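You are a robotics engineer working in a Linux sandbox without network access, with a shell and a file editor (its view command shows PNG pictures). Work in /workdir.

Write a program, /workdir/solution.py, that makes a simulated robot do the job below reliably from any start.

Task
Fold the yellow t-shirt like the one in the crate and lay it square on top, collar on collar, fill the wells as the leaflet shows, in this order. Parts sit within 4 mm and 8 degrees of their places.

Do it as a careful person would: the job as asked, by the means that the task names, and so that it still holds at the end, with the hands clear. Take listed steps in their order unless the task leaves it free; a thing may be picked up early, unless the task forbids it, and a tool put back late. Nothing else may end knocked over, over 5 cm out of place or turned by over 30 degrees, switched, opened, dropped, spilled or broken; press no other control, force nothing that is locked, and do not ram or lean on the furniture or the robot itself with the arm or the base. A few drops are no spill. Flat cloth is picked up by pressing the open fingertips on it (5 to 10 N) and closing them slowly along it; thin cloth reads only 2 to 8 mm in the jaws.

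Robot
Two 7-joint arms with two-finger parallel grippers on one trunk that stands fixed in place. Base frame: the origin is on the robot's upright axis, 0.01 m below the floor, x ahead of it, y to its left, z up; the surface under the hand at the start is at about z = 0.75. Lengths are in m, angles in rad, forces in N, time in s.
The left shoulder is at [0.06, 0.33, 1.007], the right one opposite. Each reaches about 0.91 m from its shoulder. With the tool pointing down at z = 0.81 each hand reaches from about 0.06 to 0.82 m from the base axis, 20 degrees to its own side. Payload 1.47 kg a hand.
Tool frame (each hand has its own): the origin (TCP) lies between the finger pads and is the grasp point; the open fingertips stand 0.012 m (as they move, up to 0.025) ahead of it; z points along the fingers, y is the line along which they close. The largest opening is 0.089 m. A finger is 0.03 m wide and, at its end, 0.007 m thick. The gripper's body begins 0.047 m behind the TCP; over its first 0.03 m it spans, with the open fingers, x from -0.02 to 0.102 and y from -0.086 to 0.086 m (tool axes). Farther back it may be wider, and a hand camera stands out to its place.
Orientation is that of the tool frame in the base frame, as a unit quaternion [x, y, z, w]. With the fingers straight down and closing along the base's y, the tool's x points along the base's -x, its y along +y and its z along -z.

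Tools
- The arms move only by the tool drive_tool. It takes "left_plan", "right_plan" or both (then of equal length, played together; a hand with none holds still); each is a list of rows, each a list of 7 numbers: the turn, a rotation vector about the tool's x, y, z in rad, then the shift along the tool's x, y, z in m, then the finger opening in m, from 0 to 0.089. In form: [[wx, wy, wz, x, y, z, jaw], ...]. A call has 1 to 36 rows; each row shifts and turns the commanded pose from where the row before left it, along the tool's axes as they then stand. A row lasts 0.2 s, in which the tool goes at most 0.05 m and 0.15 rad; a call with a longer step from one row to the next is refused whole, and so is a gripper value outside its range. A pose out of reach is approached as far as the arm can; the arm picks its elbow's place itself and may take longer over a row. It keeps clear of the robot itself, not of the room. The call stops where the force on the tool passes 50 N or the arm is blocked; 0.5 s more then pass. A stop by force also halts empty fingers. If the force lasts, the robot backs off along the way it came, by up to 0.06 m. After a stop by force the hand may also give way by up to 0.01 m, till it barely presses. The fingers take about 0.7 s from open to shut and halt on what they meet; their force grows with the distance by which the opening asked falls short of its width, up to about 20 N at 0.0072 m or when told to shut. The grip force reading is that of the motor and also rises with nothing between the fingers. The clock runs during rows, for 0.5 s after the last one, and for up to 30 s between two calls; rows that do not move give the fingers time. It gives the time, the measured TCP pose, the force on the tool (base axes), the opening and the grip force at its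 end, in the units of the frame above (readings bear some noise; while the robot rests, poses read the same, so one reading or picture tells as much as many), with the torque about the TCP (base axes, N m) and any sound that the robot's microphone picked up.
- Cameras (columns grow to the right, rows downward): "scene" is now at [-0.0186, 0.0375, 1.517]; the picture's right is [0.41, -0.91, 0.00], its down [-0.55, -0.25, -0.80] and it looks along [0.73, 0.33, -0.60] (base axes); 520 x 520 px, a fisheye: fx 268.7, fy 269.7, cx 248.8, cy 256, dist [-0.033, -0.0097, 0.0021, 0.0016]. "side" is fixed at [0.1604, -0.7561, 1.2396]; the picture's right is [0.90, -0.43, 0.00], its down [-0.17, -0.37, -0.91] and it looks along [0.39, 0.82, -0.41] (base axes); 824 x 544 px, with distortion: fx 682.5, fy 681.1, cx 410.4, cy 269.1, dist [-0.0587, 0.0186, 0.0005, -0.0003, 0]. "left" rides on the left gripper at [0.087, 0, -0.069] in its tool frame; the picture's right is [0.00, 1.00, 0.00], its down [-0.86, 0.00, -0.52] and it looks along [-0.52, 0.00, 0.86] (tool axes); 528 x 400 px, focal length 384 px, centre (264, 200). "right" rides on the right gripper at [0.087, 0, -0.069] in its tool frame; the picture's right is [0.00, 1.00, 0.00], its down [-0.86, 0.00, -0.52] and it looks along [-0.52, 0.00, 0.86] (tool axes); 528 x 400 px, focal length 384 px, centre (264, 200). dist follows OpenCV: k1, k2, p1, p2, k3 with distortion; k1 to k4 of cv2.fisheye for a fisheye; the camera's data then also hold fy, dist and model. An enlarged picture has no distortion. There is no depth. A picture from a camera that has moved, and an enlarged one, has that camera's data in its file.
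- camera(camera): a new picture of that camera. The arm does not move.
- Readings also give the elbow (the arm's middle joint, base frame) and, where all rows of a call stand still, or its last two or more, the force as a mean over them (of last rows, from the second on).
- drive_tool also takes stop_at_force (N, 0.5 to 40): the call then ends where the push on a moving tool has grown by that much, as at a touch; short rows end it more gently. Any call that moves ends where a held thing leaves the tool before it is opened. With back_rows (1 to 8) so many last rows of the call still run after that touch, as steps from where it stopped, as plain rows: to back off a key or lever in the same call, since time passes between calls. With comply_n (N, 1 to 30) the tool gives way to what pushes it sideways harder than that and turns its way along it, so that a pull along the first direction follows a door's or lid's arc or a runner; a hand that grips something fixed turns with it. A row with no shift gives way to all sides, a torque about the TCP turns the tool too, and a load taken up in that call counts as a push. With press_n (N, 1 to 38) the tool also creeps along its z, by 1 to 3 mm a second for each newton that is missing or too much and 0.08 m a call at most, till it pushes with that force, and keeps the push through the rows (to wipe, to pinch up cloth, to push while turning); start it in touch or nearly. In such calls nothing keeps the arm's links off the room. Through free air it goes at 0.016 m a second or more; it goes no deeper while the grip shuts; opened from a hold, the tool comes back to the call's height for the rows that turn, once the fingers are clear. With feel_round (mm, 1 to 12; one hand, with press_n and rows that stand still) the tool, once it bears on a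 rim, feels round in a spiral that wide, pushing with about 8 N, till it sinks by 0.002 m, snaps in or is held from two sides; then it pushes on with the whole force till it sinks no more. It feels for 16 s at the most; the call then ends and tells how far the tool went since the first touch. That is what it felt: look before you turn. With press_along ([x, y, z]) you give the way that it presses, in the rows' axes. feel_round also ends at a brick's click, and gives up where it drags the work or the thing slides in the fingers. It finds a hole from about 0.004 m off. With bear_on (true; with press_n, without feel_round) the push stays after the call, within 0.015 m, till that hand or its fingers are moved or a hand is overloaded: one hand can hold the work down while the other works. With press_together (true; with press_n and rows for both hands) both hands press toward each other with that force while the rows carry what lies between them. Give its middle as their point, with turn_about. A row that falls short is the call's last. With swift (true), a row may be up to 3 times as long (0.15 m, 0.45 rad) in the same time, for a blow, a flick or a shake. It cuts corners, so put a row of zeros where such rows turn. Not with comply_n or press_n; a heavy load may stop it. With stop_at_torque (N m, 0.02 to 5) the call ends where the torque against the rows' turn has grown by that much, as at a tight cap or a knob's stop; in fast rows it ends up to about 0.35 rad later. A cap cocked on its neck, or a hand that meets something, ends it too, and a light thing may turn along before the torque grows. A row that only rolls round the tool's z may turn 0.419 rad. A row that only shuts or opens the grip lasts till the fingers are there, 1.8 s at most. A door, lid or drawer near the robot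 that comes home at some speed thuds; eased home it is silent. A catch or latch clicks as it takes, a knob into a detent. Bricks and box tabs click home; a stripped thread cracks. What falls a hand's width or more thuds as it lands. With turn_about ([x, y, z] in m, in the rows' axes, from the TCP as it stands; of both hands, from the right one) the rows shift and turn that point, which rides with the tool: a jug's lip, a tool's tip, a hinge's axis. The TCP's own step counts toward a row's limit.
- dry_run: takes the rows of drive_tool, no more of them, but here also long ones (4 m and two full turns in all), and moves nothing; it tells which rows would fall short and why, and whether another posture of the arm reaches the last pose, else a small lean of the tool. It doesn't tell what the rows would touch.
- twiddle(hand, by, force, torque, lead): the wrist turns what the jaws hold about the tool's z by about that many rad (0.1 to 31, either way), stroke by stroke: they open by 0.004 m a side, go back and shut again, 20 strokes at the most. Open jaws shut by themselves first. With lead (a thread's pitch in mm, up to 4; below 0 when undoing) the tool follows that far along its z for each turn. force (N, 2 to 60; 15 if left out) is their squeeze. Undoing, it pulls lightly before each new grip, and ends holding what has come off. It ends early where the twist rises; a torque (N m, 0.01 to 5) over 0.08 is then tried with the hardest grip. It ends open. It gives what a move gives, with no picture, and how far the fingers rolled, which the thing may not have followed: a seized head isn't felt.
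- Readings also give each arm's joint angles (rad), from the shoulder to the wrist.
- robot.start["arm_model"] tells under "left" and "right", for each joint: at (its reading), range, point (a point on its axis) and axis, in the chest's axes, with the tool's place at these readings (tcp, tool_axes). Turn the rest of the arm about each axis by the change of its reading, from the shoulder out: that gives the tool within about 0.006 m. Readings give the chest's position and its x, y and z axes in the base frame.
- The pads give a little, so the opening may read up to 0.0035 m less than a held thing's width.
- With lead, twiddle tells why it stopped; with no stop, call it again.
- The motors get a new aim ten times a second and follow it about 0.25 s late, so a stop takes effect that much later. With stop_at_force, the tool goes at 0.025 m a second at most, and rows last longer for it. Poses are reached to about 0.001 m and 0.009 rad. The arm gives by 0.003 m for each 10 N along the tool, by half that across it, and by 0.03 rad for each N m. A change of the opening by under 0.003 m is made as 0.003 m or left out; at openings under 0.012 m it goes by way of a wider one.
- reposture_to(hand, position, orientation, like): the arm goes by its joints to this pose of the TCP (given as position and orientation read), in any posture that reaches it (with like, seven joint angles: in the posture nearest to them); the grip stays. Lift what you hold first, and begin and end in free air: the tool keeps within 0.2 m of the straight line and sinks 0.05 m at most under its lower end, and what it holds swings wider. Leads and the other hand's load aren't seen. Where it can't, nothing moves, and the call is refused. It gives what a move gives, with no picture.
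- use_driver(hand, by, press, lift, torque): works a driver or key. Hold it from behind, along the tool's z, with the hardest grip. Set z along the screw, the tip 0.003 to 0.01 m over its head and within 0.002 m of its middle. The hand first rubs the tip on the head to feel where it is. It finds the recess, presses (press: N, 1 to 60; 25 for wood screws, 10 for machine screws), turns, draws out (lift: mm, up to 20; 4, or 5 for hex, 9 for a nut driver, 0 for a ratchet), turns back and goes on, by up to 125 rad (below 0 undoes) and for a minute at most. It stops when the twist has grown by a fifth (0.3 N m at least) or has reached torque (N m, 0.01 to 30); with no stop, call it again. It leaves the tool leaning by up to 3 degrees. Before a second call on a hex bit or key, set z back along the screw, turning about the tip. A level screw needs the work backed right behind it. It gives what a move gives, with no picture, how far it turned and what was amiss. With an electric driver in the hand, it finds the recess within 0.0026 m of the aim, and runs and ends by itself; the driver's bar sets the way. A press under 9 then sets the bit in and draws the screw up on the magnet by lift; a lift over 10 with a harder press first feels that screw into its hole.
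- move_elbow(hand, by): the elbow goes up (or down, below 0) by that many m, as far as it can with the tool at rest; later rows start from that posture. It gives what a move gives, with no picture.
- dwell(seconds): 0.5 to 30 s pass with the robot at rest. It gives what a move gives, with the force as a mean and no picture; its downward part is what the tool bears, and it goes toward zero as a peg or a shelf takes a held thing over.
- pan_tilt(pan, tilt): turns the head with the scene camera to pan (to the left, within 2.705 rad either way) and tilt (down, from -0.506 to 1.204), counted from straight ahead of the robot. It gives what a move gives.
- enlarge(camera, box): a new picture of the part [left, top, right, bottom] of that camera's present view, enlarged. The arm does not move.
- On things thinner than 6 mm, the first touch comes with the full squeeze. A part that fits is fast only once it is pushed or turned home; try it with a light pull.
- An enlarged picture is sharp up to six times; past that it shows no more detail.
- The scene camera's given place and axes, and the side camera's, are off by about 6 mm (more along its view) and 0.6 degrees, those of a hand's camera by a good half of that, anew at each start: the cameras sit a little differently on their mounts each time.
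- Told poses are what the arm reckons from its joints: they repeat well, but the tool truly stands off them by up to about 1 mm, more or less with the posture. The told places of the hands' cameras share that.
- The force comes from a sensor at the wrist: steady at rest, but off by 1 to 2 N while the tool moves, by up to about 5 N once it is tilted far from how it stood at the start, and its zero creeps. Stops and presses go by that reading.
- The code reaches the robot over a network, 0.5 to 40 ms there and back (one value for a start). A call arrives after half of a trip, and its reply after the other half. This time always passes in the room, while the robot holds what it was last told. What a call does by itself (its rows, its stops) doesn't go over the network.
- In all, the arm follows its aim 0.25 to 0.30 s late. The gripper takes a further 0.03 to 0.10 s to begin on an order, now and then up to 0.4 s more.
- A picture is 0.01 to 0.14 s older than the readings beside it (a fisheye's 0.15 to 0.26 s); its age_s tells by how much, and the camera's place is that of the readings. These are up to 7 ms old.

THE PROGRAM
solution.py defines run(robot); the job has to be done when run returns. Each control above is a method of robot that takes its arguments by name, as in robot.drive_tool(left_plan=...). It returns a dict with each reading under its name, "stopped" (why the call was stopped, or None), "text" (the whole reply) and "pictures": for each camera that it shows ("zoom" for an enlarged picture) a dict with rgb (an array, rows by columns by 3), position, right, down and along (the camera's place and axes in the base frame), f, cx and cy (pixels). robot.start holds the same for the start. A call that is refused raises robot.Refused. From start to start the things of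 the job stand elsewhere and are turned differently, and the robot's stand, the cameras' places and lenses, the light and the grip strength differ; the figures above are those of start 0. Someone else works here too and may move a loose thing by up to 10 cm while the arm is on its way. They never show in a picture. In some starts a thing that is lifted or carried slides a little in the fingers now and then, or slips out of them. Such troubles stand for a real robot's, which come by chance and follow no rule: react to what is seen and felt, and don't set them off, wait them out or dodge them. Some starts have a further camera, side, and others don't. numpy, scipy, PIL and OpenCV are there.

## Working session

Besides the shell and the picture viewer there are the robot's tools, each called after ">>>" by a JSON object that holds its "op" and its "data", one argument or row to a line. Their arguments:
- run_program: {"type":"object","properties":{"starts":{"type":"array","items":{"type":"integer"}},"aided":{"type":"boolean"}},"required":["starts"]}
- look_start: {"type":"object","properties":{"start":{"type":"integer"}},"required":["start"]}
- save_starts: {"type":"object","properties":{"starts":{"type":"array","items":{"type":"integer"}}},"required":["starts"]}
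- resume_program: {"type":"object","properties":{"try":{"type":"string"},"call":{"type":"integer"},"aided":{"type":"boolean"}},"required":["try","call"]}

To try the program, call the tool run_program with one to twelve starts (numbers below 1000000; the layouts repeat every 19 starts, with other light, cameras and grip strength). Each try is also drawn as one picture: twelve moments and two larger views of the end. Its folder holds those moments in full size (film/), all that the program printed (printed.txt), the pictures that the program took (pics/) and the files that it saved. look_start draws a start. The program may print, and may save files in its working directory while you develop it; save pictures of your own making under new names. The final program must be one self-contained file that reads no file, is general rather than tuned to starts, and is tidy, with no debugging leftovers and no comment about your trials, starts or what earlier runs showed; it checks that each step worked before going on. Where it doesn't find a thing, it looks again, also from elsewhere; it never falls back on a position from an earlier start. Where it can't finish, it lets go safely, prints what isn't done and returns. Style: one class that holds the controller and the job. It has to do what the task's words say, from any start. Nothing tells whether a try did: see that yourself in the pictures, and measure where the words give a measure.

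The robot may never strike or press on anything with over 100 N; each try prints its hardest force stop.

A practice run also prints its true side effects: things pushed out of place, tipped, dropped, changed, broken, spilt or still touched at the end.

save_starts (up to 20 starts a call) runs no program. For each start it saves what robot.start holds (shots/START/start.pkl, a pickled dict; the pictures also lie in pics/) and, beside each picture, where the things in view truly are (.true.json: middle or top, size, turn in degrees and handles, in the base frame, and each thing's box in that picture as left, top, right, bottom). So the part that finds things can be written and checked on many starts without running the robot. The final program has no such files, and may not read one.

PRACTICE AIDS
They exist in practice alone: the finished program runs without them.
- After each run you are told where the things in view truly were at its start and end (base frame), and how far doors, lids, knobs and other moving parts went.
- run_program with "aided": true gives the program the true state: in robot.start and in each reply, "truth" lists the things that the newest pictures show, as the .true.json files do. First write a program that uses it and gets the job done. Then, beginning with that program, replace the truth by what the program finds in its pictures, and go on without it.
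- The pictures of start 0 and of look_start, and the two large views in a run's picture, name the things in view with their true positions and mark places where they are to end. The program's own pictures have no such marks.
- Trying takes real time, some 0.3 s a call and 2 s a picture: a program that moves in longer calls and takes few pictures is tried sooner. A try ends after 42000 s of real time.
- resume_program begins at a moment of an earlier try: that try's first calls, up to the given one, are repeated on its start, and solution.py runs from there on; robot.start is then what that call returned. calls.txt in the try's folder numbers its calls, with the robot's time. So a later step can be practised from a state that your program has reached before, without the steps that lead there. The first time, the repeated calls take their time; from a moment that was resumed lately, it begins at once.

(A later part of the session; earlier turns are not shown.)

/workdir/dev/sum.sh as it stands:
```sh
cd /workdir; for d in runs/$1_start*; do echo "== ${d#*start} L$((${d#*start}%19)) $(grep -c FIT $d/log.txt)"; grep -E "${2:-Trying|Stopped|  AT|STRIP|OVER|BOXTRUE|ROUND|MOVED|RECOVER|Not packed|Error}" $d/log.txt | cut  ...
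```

```bash
cd /workdir; bash dev/sum.sh 046 "Trying|Stopped|OVER|ROUND|RECOVER|Not packed|Error" | cut -c1-110; python dev/half.py '046_*' | sed 's/strip.*| near/near/'; python dev/trio.py '046_*' 4 0.0013; grep -E "TRUE (held|end)" runs/046_*/log.txt | sed 's/.*start//; s/.log.txt.*TRUE//; s/[0-9]*min.*\], \[/ [/' | paste - -
```

```text
== 1401 L14 3
[157] ROUND fan
[489] OVER [ 0.001   0.0035 -0.007  -0.0005] 0.0015 [-0.028  0.012]
== 1402 L15 3
[183] ROUND fan
[494] OVER [ 0.009   0.0015 -0.011  -0.0025] 0.0015 [-0.016  0.01 ]
== 1430 L5 17
[184] ROUND fan
[278] ROUND cuffs
[378] ROUND flip
[449] ROUND cuffs
[549] ROUND cuffs
[645] ROUND fan
[744] ROUND cuffs
Trying again: the shirt does not come to lie flat
[818] ROUND cuffs
[857] ROUND cuffs
[900] ROUND fan
[967] ROUND cuffs
[1004] ROUND cuffs
[1042] ROUND fan
[1134] ROUND fan
Stopped: the shirt does not come to lie flat
Not packed: shirt, coffee tin, honey jar, nut tin, soap carton
== 1465 L2 7
[184] ROUND fan
[283] ROUND cuffs
[326] ROUND fan
[415] ROUND cuffs
[781] OVER [-0.013   0.0115  0.013   0.0135] 0.0015 [-0.036 -0.004]
[989] ROUND [0.0007 0.     0.0117] [0.1, 1.0, 0.3] stopped in row 1 (right hand): the force on the tool change
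Trying again: the fingers do not get round the nut tin
== 1499 L17 8
[285] ROUND fan
[382] ROUND cuffs
[535] ROUND flip
[627] ROUND cuffs
[960] OVER [-0.009   0.0055 -0.003   0.0135] 0.0014 [-0.028 -0.002]
== 1527 L7 3
[153] ROUND fan
[514] OVER [ 0.005  -0.0125 -0.009   0.0035] 0.0015 [-0.036 -0.012]
== 1528 L8 3
[183] ROUND fan
[504] OVER [-0.001  -0.0045 -0.013   0.0095] 0.0016 [-0.024  0.002]
== 1529 L9 9
[242] ROUND fan
[401] ROUND flip
[477] ROUND cuffs
[607] ROUND cuffs
[902] OVER [-0.003   0.0055 -0.003   0.0135] 0.0016 [-0.026  0.   ]
== 1530 L10 3
[187] ROUND fan
[499] OVER [ 0.001   0.0035 -0.013   0.0075] 0.0015 [-0.02  -0.002]
== 1531 L11 3
Trying again: the honey jar is not in the fingers
[260] ROUND fan
[595] OVER [-0.001   0.0075 -0.007  -0.0005] 0.0016 [-0.02   0.008]
== 1532 L12 3
[155] ROUND fan
[519] OVER [ 0.003  -0.0025 -0.011   0.0155] 0.0015 [-0.018 -0.004]
== 1596 L0 7
[309] ROUND fan
[404] ROUND cuffs
[526] ROUND flip
[600] ROUND cuffs
[1003] OVER [ 0.001  -0.0125 -0.013   0.0075] 0.0015 [-0.032 -0.004]
046_1401 near -206 len 238 berry [109  -4] H,N [172 159 227] | end H-N [  9 -34] N 113
046_1402 near -198 len 224 berry [97  4] H,N [166 165 222] | end H-N [  8 -37] N 114
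046_1465 near -186 len 212 berry [ 81 -10] H,N [162 156 193] | end H-N [  0 -55] N 95
046_1499 near -202 len 236 berry [101  -6] H,N [155 154 226] | end H-N [-19 -48] N 107
046_1527 near -198 len 223 berry [ 95 -11] H,N [174 150 176] | end H-N [ 6 11] N 98
046_1528 near -179 len 232 berry [101  -7] H,N [153 146 219] | end H-N [ -4 -38] N 102
046_1529 near -201 len 232 berry [104   8] H,N [160 153 194] | end H-N [-25   5] N 106
046_1530 near -213 len 241 berry [105  -5] H,N [172 160 234] | end H-N [8 3] N 111
046_1531 near -203 len 221 berry [105  -5] H,N [165 160 187] | end H-N [-10 -57] N 112
046_1532 near -199 len 217 berry [ 92 -12] H,N [164 162 173] | end H-N [-34 -48] N 112
046_1596 near -197 len 224 berry [98 -2] H,N [164 157 182] | end H-N [ 18 -14] N 102
1401 held  [397, -119, 40]] 0.25 top 0.0726	1401 end  [394, -120, 39]] 0.28 top 0.0656
1402 held  [395, -125, 44]] 0.24 top 0.0737	1402 end  [396, -125, 44]] 0.26 top 0.0737
1465 held  [389, -124, 36]] 0.27 top 0.074	1465 end  [374, -138, 36]] 0.3 top 0.067
1499 held  [396, -279, 33]] 0.26 top 0.0715	1499 end  [386, -284, 37]] 0.29 top 0.0645
1527 held  [382, -148, 56]] 0.22 top 0.0681	1527 end  [379, -153, 57]] 0.26 top 0.0681
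1528 held  [382, -128, 53]] 0.24 top 0.0691	1528 end  [382, -128, 53]] 0.27 top 0.0691
1529 held  [399, -211, 36]] 0.27 top 0.0728	1529 end  [389, -214, 36]] 0.3 top 0.0608
1530 held  [390, -128, 38]] 0.26 top 0.0673	1530 end  [390, -128, 38]] 0.28 top 0.0603
1531 held  [394, -124, 40]] 0.25 top 0.0727	1531 end  [392, -127, 39]] 0.27 top 0.0617
1532 held  [393, -146, 38]] 0.26 top 0.0755	1532 end  [393, -146, 38]] 0.28 top 0.0695
1596 held  [385, -149, 37]] 0.23 top 0.0691	1596 end  [383, -154, 35]] 0.25 top 0.0641
```

View /workdir/tmp/a.png

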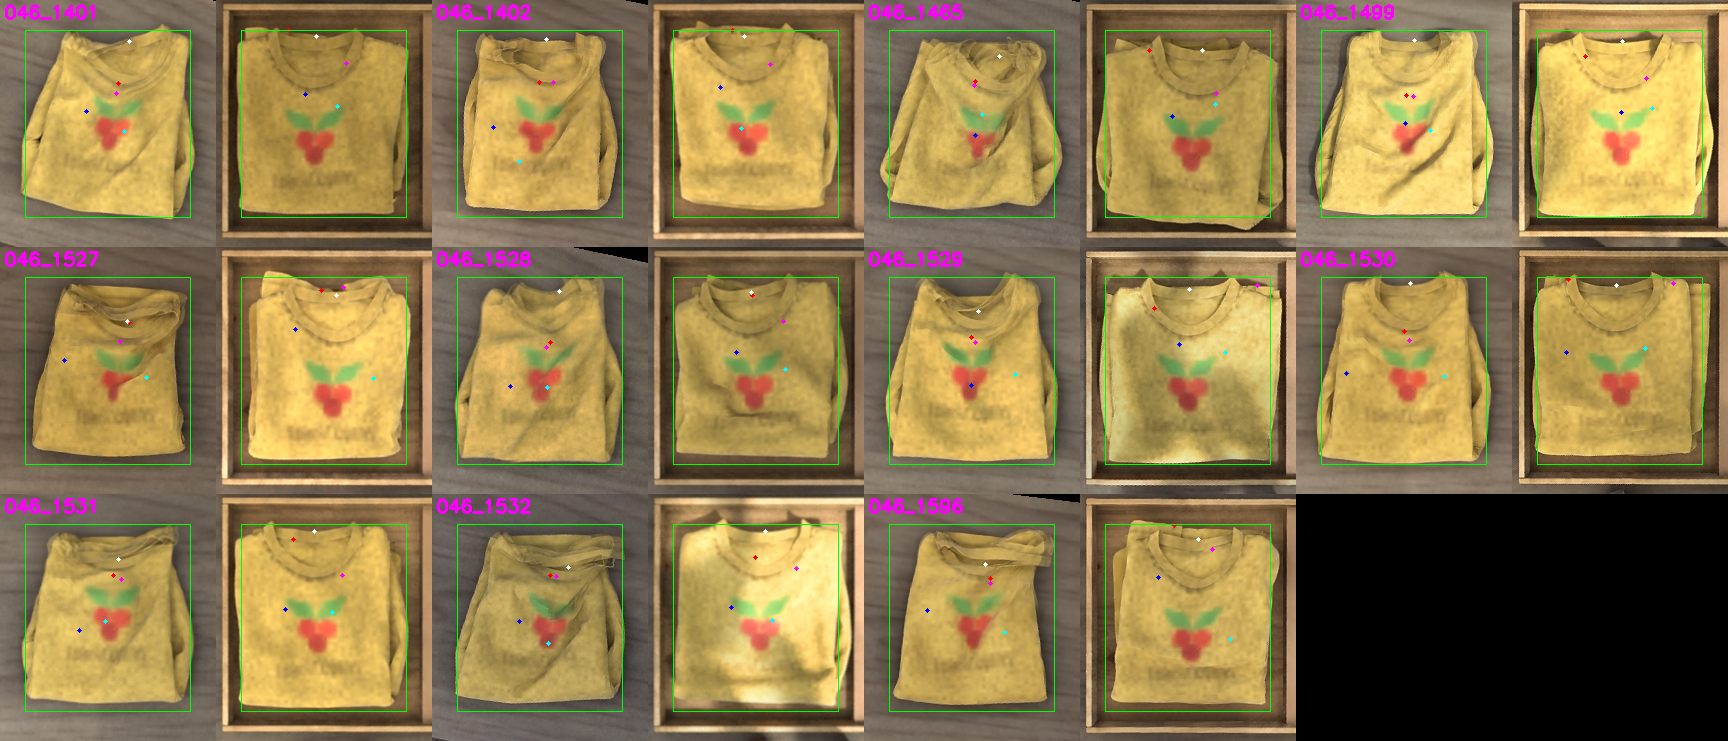

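```bash
cd /workdir && ls && ls src dev && wc -l src/* && cat mk.sh && cat dev/strip.py
```

```text
dev
mk.sh
pics
runs
shots
solution.py
src
start0
tmp
dev:
__pycache__
base.py
cam.py
cm.py
d1.py
d2.py
d3.py
d4.py
d5.py
d6.py
d7.py
d8.py
drops.py
e1.py
e10.py
e11.py
e12.py
e13.py
e2.py
e3.py
e4.py
e5.py
e6.py
e7.py
e8.py
e9.py
ed.py
end.py
fan.py
geo.py
half.py
hm.py
hooks.py
keys.py
lay.py
lib2.py
lib3.py
mont.py
off.py
ol.py
pairs.py
pick.py
plan.py
seq.py
show.py
sol.py
stands.py
stock.py
strip.py
sum.sh
sun.py
sun2.py
tail.py
trio.py
truth.py
w.sh

src:
00_head.py
05_util.py
06_shapes.py
10_motion.py
20_see.py
22_cal.py
24_fit.py
30_parts.py
40_clothsee.py
45_cloth.py
60_job.py
   42 src/00_head.py
   78 src/05_util.py
   24 src/06_shapes.py
  294 src/10_motion.py
   95 src/20_see.py
   45 src/22_cal.py
  126 src/24_fit.py
  303 src/30_parts.py
  174 src/40_clothsee.py
  380 src/45_cloth.py
  115 src/60_job.py
 1676 total
cd /workdir; cat src/[0-9]*.py > dev/sol.py; cat dev/sol.py "$@" > solution.py; python3 -c "import solution"
import re,glob,ast
s=''.join(open(f).read() for f in sorted(glob.glob('/workdir/src/[0-9]*.py')))
s=re.sub(r"    def note\(self.*\n.*\n\n","",s)
s=re.sub(r"(?m)^ +self\.(note|snap|end|trouble)\(.*\)\n","",s)
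while 'self.V.get(' in s:
    i=s.index('self.V.get(');j=i+11;d=1
    while d: d+={'(':1,')':-1}.get(s[j],0);j+=1
    s=s[:i]+s[i+11:j-1].split(', ',1)[1]+s[j:]
s=s.replace("Refused as e:","Refused:")
s=re.sub(r"\n*(?=^(def|class) )","\n\n\n",s,flags=re.M)
s=re.sub(r"\n{4,}","\n\n\n",s).rstrip()+"\n\n\ndef run(robot):\n    Packer(robot).run()\n"
assert 'self.V' not in s and 'note(' not in s
t=ast.parse(s)
for f in ast.walk(t):
    if isinstance(f,ast.FunctionDef):
        if len(re.findall(r'\b'+f.name+r'\b',s))<2 and f.name!='__init__': print('unused def',f.name)
        st={n.id for n in ast.walk(f) if isinstance(n,ast.Name) and isinstance(n.ctx,ast.Store)}|{a.arg for a in f.args.args}
        un=st-{n.id for n in ast.walk(f) if isinstance(n,ast.Name) and isinstance(n.ctx,ast.Load)}-{'_'}
        if un: print('unused',f.name,un)
open('/workdir/solution.py','w').write(s);print(s.count('\n'),'lines, widest',max(map(len,s.split('\n'))))
```

```bash
cd /workdir && cat src/00_head.py src/05_util.py src/06_shapes.py src/10_motion.py
```

```text
"""Pack a gift crate: fold a t-shirt onto the one in the crate, then stand four parts in their wells."""
from collections import namedtuple
from itertools import cycle, islice, pairwise, product

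import cv2
import numpy as np
from scipy.ndimage import binary_fill_holes, maximum_filter1d
from scipy.optimize import least_squares, minimize
from scipy.spatial.transform import Rotation

HANDS = ('left', 'right')
SIDE = dict(left=1, right=-1)
OUTWARD = dict(left=np.pi / 2, right=-np.pi / 2)     # headings of the tools with their cameras apart
UP = np.array([0.0, 0.0, 1.0])
FAR, LEFT = np.eye(2)
WIDE = 0.089                                # largest opening of the jaws
LENS = np.array([0.087, 0.0, -0.069])       # hand camera in the tool frame
LENS_TILT = 0.543                           # lean of the tool at which its camera looks straight down
WRIST = 0.247                               # from the wrist to the TCP
WRIST_REACH = 0.632                         # usable distance from shoulder to wrist

CRATE = (0.0, 0.0, 0.311, 0.371)            # shapes in the crate's frame: x away from the robot, y to the left
CRATE_INSIDE = (0.0, 0.0, 0.295, 0.355)
RIM, STRIP, FLOOR = 0.036, 0.027, 0.008     # heights of the crate's rim, the top of its wells and its floor
PILE, PILE_TOP = (-0.003, 0.05, 0.244, 0.215), 0.029
HEM = 0.470                                 # depth on the bench at which the spread shirt has its hem
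CELL = 0.002                                # grid on which cloth is mapped
BERRIES = 150                               # cells that the red of the shirt's print covers at least

# In the leaflet's order: footprint, outline of the top, height, the well, and bands of colour by shares of the height.
Part = namedtuple('Part', 'size top height well bands')
PARTS = {
    'coffee tin': Part((0.052,), (0.052,), 0.095, (-0.1085, -0.1306, 0.054), dict(red=(0.03, 0.85))),
    'honey jar': Part((0.044,), (0.0385,), 0.065, (-0.036, -0.1306, 0.046), dict(amber=(0.05, 0.22), white=(0.33, 0.62))),
    'nut tin': Part((0.056,), (0.056,), 0.056, (0.0362, -0.1306, 0.058), dict(blue=(0.04, 0.8))),
    'soap carton': Part((0.05, 0.028), (0.05, 0.028), 0.07, (0.1093, -0.1306, 0.052, 0.03), dict(white=(0.05, 0.95)))}
LEAVES = dict(green=(0.68, 0.82))           # the band of their labels' leaves, which tells top from bottom

# The left half of the shirt's outline when it lies flat, from the middle of its hem, with the collar toward the robot.
SHIRT = np.array([(0, 0), (0, 0.175), (-0.283, 0.17), (-0.27, 0.207), (-0.36, 0.265), (-0.472, 0.053), (-0.458, 0)])




def unit(v):
    v = np.asarray(v, float)
    return v / max(np.linalg.norm(v), 1e-9)


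def norm(v):
    return np.linalg.norm(v, axis=-1)


def heading(v):
    return float(np.arctan2(v[1], v[0]))


def ray(angle):
    return np.stack([np.cos(angle), np.sin(angle)], -1)


def wrap(angle, period=2 * np.pi):
    return (angle + period / 2) % period - period / 2


def at(xy, z):
    """Points of the plane, set at height z."""
    xy = np.asarray(xy, float)
    return np.concatenate([xy, np.broadcast_to(np.asarray(z, float)[..., None], xy.shape[:-1] + (1,))], -1)


def outward(frame, points):
    """Points given in a plane frame (x, y, turn), in the frame around it."""
    c, s = ray(frame[2])
    return np.asarray(points, float) @ np.array([[c, s], [-s, c]]) + frame[:2]


def inward(frame, points):
    c, s = ray(frame[2])
    return (np.asarray(points, float) - frame[:2]) @ np.array([[c, -s], [s, c]])


def tilt(lean, toward):
    """The turn that swings something pointing down toward the given heading."""
    return Rotation.from_rotvec(lean * np.array([np.sin(toward), -np.cos(toward), 0.0]))


def tool(yaw, lean=0.0):
    """Fingers down with the camera side toward yaw, then swung that way by lean."""
    return tilt(lean, yaw) * Rotation.from_euler('xz', [np.pi, yaw])


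def grid(low, high, cell):
    """Points of a rectangle of the plane, as an array of x by y by 2."""
    return np.stack(np.meshgrid(*[np.arange(a, b, cell) for a, b in zip(low, high)], indexing='ij'), -1)


def disc(radius):
    return cv2.getStructuringElement(cv2.MORPH_ELLIPSE, (2 * radius + 1,) * 2)


def blobs(mask):
    """The connected pieces of a mask, largest first."""
    count, labels, stats, _ = cv2.connectedComponentsWithStats(mask.astype(np.uint8))
    return [labels == i for i in sorted(range(1, count), key=lambda i: -stats[i, cv2.CC_STAT_AREA])[:12]]


def colours(rgb):
    """Masks of the colours that matter here. In the sun, yellow is clipped in red and green;
    white is what is paler than its surroundings."""
    r, g, b = np.moveaxis(rgb.astype(np.float32) + 4, -1, 0)
    clipped = (g > 220) & (g > 0.97 * r)
    yellow = (b < 0.68 * g + 1.5 * np.maximum(g - 0.88 * r, 0)) & (g > 0.72 * r) & (g < 1.06 * r) & (g > 35)
    return dict(yellow=yellow | (clipped & (b < 0.94 * g)),
                glare=clipped & (b >= 0.94 * g),
                red=(r > 1.45 * g) & (r > 1.45 * b) & (g < 1.3 * b) & (r > 35),
                amber=(b < 0.58 * g) & (g < 0.76 * r) & (r > 50),
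                green=(g > 1.06 * r) & (g > 1.2 * b) & (g > 35),
                blue=(b > 1.3 * r) & (b > 1.1 * g) & (b > 25),
                white=(b > 0.76 * r) & (b < 1.3 * r) & (b > np.minimum(1.15 * cv2.blur(b, (151, 151)), 240)))
def outline(*shapes):
    """Points and normals' headings along circles (x, y, diameter) and rectangles (x, y, length, width)."""
    points, normals = [], []
    for x, y, *size in shapes:
        if len(size) == 1:
            angles = np.linspace(0, 2 * np.pi, 48, endpoint=False)
            points.append([x, y] + size[0] / 2 * ray(angles))
        else:
            angles = np.repeat(np.arange(4) * np.pi / 2, 12)
            along = np.tile(np.linspace(-0.88, 0.88, 12), 4)[:, None] * ray(angles + np.pi / 2)
            points.append([x, y] + (ray(angles) + along) * size / 2)
        normals.append(angles)
    return np.concatenate(points), np.concatenate(normals)


def beyond(frame, size, points):
    """How far points lie outside a circle or rectangle of this size; below 0 inside it."""
    points = inward(frame, points)
    if len(size) == 1:
        return norm(points) - size[0] / 2
    out = abs(points) - np.divide(size, 2)
    return norm(np.maximum(out, 0)) + np.minimum(out.max(-1), 0)




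class Packer:
    """Controller and job. Once the bench is found, x runs from its front edge to the back,
    y from the crate's left wall to the left and z from its top upward."""

    def __init__(self, robot):
        self.robot = robot
        self.last = robot.start
        self.model = robot.start.get('arm_model')
        self.origin = np.array([0.0, 0.0, 0.745])
        self.axes = Rotation.identity()
        self.jaw = {h: WIDE for h in HANDS}
        self.holding = set()
        self.parked = set(HANDS)
        self.mount = {h: np.zeros(6) for h in HANDS}
        self.greys = {h: [] for h in HANDS}
        self.crate = None
        self.berths = {}
        self.line = self.fold_line = None
        self.bench = grid([-0.02, -0.3], [0.6, 0.82], CELL)
        self.shots = []
        self.cloth = None
        self.heaped, self.folded = True, False
        self.parts = {}
        self.ruled_out = []
        self.done = []

    # ------------------------------------------------------------------ moving

    def note(self, *words):
        print('[%.0f]' % self.last['time'], *[np.round(w, 4) if isinstance(w, (np.ndarray, float, np.floating)) else w for w in words], flush=True)

    def local(self, point):
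        return self.axes.inv().apply(np.asarray(point, float) - self.origin)

    def pose(self, h):
        return self.local(self.last[h + '_position']), self.axes.inv() * Rotation.from_quat(self.last[h + '_orientation'])

    def width(self, h):
        return self.last[h + '_grip_width']

    def load(self, h):
        return self.last[h + '_wrist_force'][2]

    def shoulder(self, h):
        return self.local([0.06, 0.33 if h == 'left' else -0.33, 1.007])

    def bearing(self, h, point):
        return heading(np.asarray(point)[:2] - self.shoulder(h)[:2])

    def distance(self, h, point):
        return float(norm(np.asarray(point)[:2] - self.shoulder(h)[:2]))

    def depth(self, h, y, reach):
        """How far along a line across the bench a hand gets with this reach."""
        x, dy = self.shoulder(h)[:2] - [0, y]
        return x + np.sqrt(max(0.0, reach ** 2 - dy ** 2))

    def stretch(self, h, p, R):
        """How far the wrist is from the shoulder with the tool at this pose."""
        z = R.apply(UP)
        v = p - WRIST * z - self.shoulder(h)
        return float(np.hypot(v @ z, norm(v - (v @ z) * z) - 0.076))

    @staticmethod
    def tip(jaw):
        """How far the fingertips stand ahead of the TCP at this opening."""
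        return np.sqrt(0.055 ** 2 - (jaw / 2 - 0.009) ** 2) - 0.030

    def fingertips(self, h):
        p, R = self.pose(h)
        return p + R.apply(UP * self.tip(self.jaw[h]))

    def tips_at(self, xy, z, R, jaw):
        """The way point that has the fingertips over xy, their lowest corner at height z."""
        low = abs(R.apply([0.015, 0, 0])[2]) + abs(R.apply([0, jaw / 2 + 0.004, 0])[2])
        return at(xy, z + low) - R.apply(UP * self.tip(jaw)), R, jaw

    def over(self, h, xy, z, yaw, jaw=0.0, lean=0.0, cant=0.0):
        """Like tips_at, with the tool leaning from or toward the shoulder as much as the reach asks for."""
        yaw = np.clip(yaw, self.bearing(h, xy) - 2.8, self.bearing(h, xy) + 2.8)
        for lean in np.arange(lean - 4 * max(0.0, 0.27 - self.distance(h, xy)), 1.7, 0.03):
            way = self.tips_at(xy, z, tilt(lean, self.bearing(h, xy)) * tool(yaw, cant), jaw)
            if self.stretch(h, *way[:2]) < WRIST_REACH - 0.006 or lean > 1.0 + 2.5 * z:
                break
        return way

    def yaw(self, h):
        """Heading of the tool's camera side, counted so that it lies within the wrist's turn."""
        p, R = self.pose(h)
        return self.yaw_of(h, p, R)

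    def yaw_of(self, h, p, R):
        q = R.as_quat()
        return self.bearing(h, p) + wrap(2 * np.arctan2(q[1], q[0]) - self.bearing(h, p))

    def rows(self, ways, step, turn):
        """Rows of drive_tool that lead through way points (position, orientation, opening)."""
        now = {h: (*self.pose(h), self.jaw[h]) for h in ways}
        rows = {h: [] for h in ways}
        for goals in zip(*ways.values()):
            goals = dict(zip(ways, goals))
            spin = {h: (now[h][1].inv() * goals[h][1]).as_rotvec() for h in ways}
            n = int(max(max(norm(goals[h][0] - now[h][0]) / step, norm(spin[h]) / turn) for h in ways)) + 1
            for h in ways:
                (p, R, jaw), (q, _, opening) = now[h], goals[h]
                for i in range(n):
                    shift = (R * Rotation.from_rotvec(spin[h] * i / n)).inv().apply((q - p) / n)
                    gap = np.clip(jaw + (opening - jaw) * (i + 1) / n, 0, WIDE)
                    rows[h].append([float(x) for x in (*spin[h] / n, *shift, gap)])
            now = goals
        return rows

    def move(self, ways, step=0.048, rest=0, slack=0.02, **options):
        """Drive through way points, {hand: [way, ...]}. Tells whether a stop that was asked for ended it.
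        Raises RuntimeError where something held is lost, or the arm is stopped otherwise or falls short."""
        swift = step > 0.05
        if swift:
            options['swift'] = True
        rows = self.rows(ways, step, 0.4 if swift else 0.148)
        for h in ways:
            rows[h] += [[0.0] * 6 + rows[h][-1][6:]] * rest
        for first in range(0, len(rows[h]), 36):
            plans = {h + '_plan': rows[h][first:first + 36] for h in ways}
            self.last = self.robot.drive_tool(**plans, **options)
            self.jaw.update({h: plans[h + '_plan'][-1][6] for h in ways})
            why = self.last['stopped']
            if not why:
                continue
            if 'left the tool' in why and not self.holding & set(ways):
                return self.move({h: w[-1:] for h, w in ways.items()}, step, rest, slack, **options)
            if 'asked' in why:
                return True
            raise RuntimeError(why)
        if not all(self.arrived(h, ways[h][-1]) for h in ways):
            self.last = self.robot.dwell(seconds=0.5)
        for h in ways:
            if norm(self.pose(h)[0] - ways[h][-1][0]) > slack:
                self.note('SHORT', h, ways[h][-1][0], self.pose(h)[0], self.last[h + '_joint angles'])
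                raise RuntimeError('the %s arm falls short' % h)
        return False

    def go(self, h, *ways, **options):
        return self.move({h: list(ways)}, **options)

    def shifted(self, h, by, jaw=None):
        p, R = self.pose(h)
        return p + by, R, self.jaw[h] if jaw is None else jaw

    def arrived(self, h, way, within=0.004):
        p, R = self.pose(h)
        return norm(p - way[0]) < within and (R.inv() * way[1]).magnitude() < 0.06

    def posture(self, h, way):
        """Joint angles that reach a way point with the elbow up and the forearm hardly rolled."""
        arm = self.model[h]
        goal = self.axes.apply(way[0]) + self.origin - self.last['chest position']

        def misses(angles):
            p, R = np.array(arm['tcp']), Rotation.from_matrix(np.transpose(arm['tool_axes']))
            for point, axis, by in reversed(list(zip(arm['point'], arm['axis'], angles - arm['at']))):
                turn = Rotation.from_rotvec(by * unit(axis))
                p, R = point + turn.apply(p - point), turn * R
            return [*p - goal, *0.3 * ((self.axes * way[1]).inv() * R).as_rotvec(), 0.01 * angles[2], 0.006 * angles[4]]

        swing, roll = heading(goal - arm['point'][0]), self.bearing(h, way[0]) - self.yaw_of(h, *way[:2])
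        guess = np.clip([-SIDE[h] * swing, 0.2, 0, 1.6, 0, 0.8, -SIDE[h] * roll], -3, 3)
        return least_squares(misses, guess, bounds=np.transpose(arm['range']), max_nfev=15).x

    def swing(self, h, way):
        """Go toward a way point by the joints wherever a straight move would twist the arm out of its posture."""
        now, like = self.last[h + '_joint angles'], self.posture(h, way)
        if (min(abs(now[1]), abs(like[1])) > 0.25 and now[1] * like[1] > 0
                and max(abs(now[k] - like[k]) for k in (2, 4)) < 0.9 and abs(now[6] - like[6]) < 4):
            return
        try:
            self.last = self.robot.reposture_to(hand=h, position=(self.axes.apply(way[0]) + self.origin).tolist(),
                                                orientation=(self.axes * way[1]).as_quat().tolist(), like=like.tolist())
        except self.robot.Refused as e:
            self.note('REFUSED', h, e, now, like)
            return
        if self.last['stopped']:
            raise RuntimeError(self.last['stopped'])

    def travel(self, goals, clear=0.17, slack=0.008):
        """Take hands through free air to {hand: way}: up to a clear height, across, and down.
        A hand that has nothing to do is first put aside."""
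        for h in set(HANDS) - set(goals) - self.parked - self.holding:
            self.park(h)
        self.parked -= set(goals)
        self.glide(goals, clear)
        if slack < np.inf and not all(self.arrived(h, goal) for h, goal in goals.items()):
            self.move({h: [goal] for h, goal in goals.items()}, rest=1, slack=slack)

    def glide(self, goals, clear=0.17):
        low = {h: [self.shifted(h, UP * (clear - self.pose(h)[0][2]))] for h in goals if self.pose(h)[0][2] < clear - 0.01}
        if low:
            self.move(low, 0.1, slack=0.05)
        ways = {}
        for h, (q, S, jaw) in goals.items():
            top = at(q[:2], max(q[2], clear))
            self.swing(h, (at(q[:2], max(q[2], 0.18)), S))
            p, R = self.pose(h)
            a, b = self.yaw(h), self.yaw_of(h, q, S)
            leans = [(X * tool(y).inv()).as_rotvec() for X, y in ((R, a), (S, b))]
            middle = Rotation.from_rotvec(np.mean(leans, 0)) * tool((a + b) / 2)
            ways[h] = [((p + top) / 2, middle, jaw), (top, S, jaw), (q, S, jaw)]
        self.move(ways, 0.13, slack=np.inf)

    def rest_pose(self, h):
        out = SIDE[h] * 0.5 - self.axes.as_rotvec()[2]
        return at(self.shoulder(h)[:2] + 0.36 * ray(out), 0.33), tool(out, 0.2), WIDE

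    def park(self, *hands):
        self.glide({h: self.rest_pose(h) for h in hands})
        self.parked |= set(hands)

    # ------------------------------------------------------------------ pictures

    def picture(self, h):
        """A picture of a hand's camera, with what is needed to project into it."""
        shot = self.robot.camera(camera=h)['pictures'][h]
        return self.balanced(dict(hand=h, rgb=shot['rgb'], f=shot['f'], position=np.array(shot['position']),
                                  centre=np.array([shot['cx'], shot['cy']]) - 0.5,
                                  axes=np.array([shot['right'], shot['down'], shot['along']]).T))

    def balanced(self, shot):
        """Take the camera's colour cast out of a picture, going by how it has shown the open grey fingers."""
        greys = self.greys[shot['hand']]
        if self.jaw[shot['hand']] == WIDE:
            patch = grid([0.45, 0.32], [0.5, 0.44], 0.005).reshape(-1, 2)
            columns, rows = (np.concatenate([patch, patch * [-1, 1]]) * shot['f'] + shot['centre']).astype(int).T
            grey = shot['rgb'][rows, columns].mean(0) + 1
            greys.append(grey / grey[1])
        gain, level = [1.05, 1.0, 0.96] / np.median(greys, 0), shot['rgb'] / 255
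        level *= gain + np.maximum(1 - gain, 0) * level ** 6
        return dict(shot, rgb=np.clip(255 * level + 0.5, 0, 255).astype(np.uint8))

    def camera(self, shot):
        """Place and axes of a picture's camera, corrected for how it sits on its mount."""
        mount = self.mount[shot['hand']]
        axes = self.axes.inv().as_matrix() @ shot['axes'] @ Rotation.from_rotvec(mount[3:]).as_matrix()
        return self.local(shot['position'] + shot['axes'] @ mount[:3]), axes

    def project(self, shot, points):
        eye, axes = self.camera(shot)
        v = (points - eye) @ axes
        return (shot['f'] * v[..., :2] / np.maximum(v[..., 2:], 1e-3) + shot['centre']).astype(np.float32)

    def sight(self, shot, pixels):
        """The camera's place and the directions in which it sees these pixels."""
        eye, axes = self.camera(shot)
        v = at((pixels - shot['centre']) / shot['f'], 1.0) @ axes.T
        return eye, v / norm(v)[..., None]

    @staticmethod
    def unhidden(shot):
        """1 where the open fingers do not cover the picture."""
        seen = np.ones(shot['rgb'].shape[:2], np.float32)
        finger = np.array([[1.2, 0.8], [1.2, 0.6], [0.60, 0.10], [0.38, 0.10], [0.30, 0.34], [0.36, 0.8]])
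        for side in (1, -1):
            cv2.fillPoly(seen, [(finger * [side, 1] * shot['f'] + shot['centre']).astype(np.int32)], 0)
        return seen

    def sample(self, shot, image, points):
        """What an image made from this picture holds at a 2-D array of points."""
        return cv2.remap(image, self.project(shot, points), None, cv2.INTER_LINEAR)

    def view_pose(self, h, point, distance, yaw, slant, around):
        """The pose that looks at a point from as near to this slant as the arm allows."""
        for slant in sorted(np.arange(-0.3, 1.2, 0.02), key=lambda s: abs(s - slant)):
            swing = tilt(slant, self.bearing(h, point)) * tilt(around, self.bearing(h, point) + np.pi / 2)
            R = swing * tool(yaw, LENS_TILT)
            p = point + swing.apply(UP * distance) - R.apply(LENS)
            ahead = (p - R.apply(UP * WRIST) - self.shoulder(h))[:2] @ ray(self.bearing(h, point))
            if ahead > 0.16 and self.stretch(h, p, R) < WRIST_REACH - 0.015:
                break
        return p, R, WIDE

    def look(self, h, xy, distance, turn=0.0, slant=0.0, z=0.0, around=0.0):
        """Take a picture of a place, the camera's side turned by so much from straight away from the shoulder.
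        The view slants away from the shoulder, and by around to the left."""
        way = self.view_pose(h, at(xy, z), distance, self.bearing(h, xy) + turn, slant, around)
        self.travel({h: way}, slack=np.inf)
        self.go(h, self.shifted(h, 0))
        return self.picture(h)

    def look_around(self, point, distance):
        return [self.look(self.nearer(point), point[:2], distance, 0.0, slant, point[2], around)
                for slant, around in ((0.75, 0), (0.15, 0.55), (-0.3, 0), (0.15, -0.55))]

    def nearer(self, xy):
        return min(HANDS, key=lambda h: self.distance(h, xy))
```

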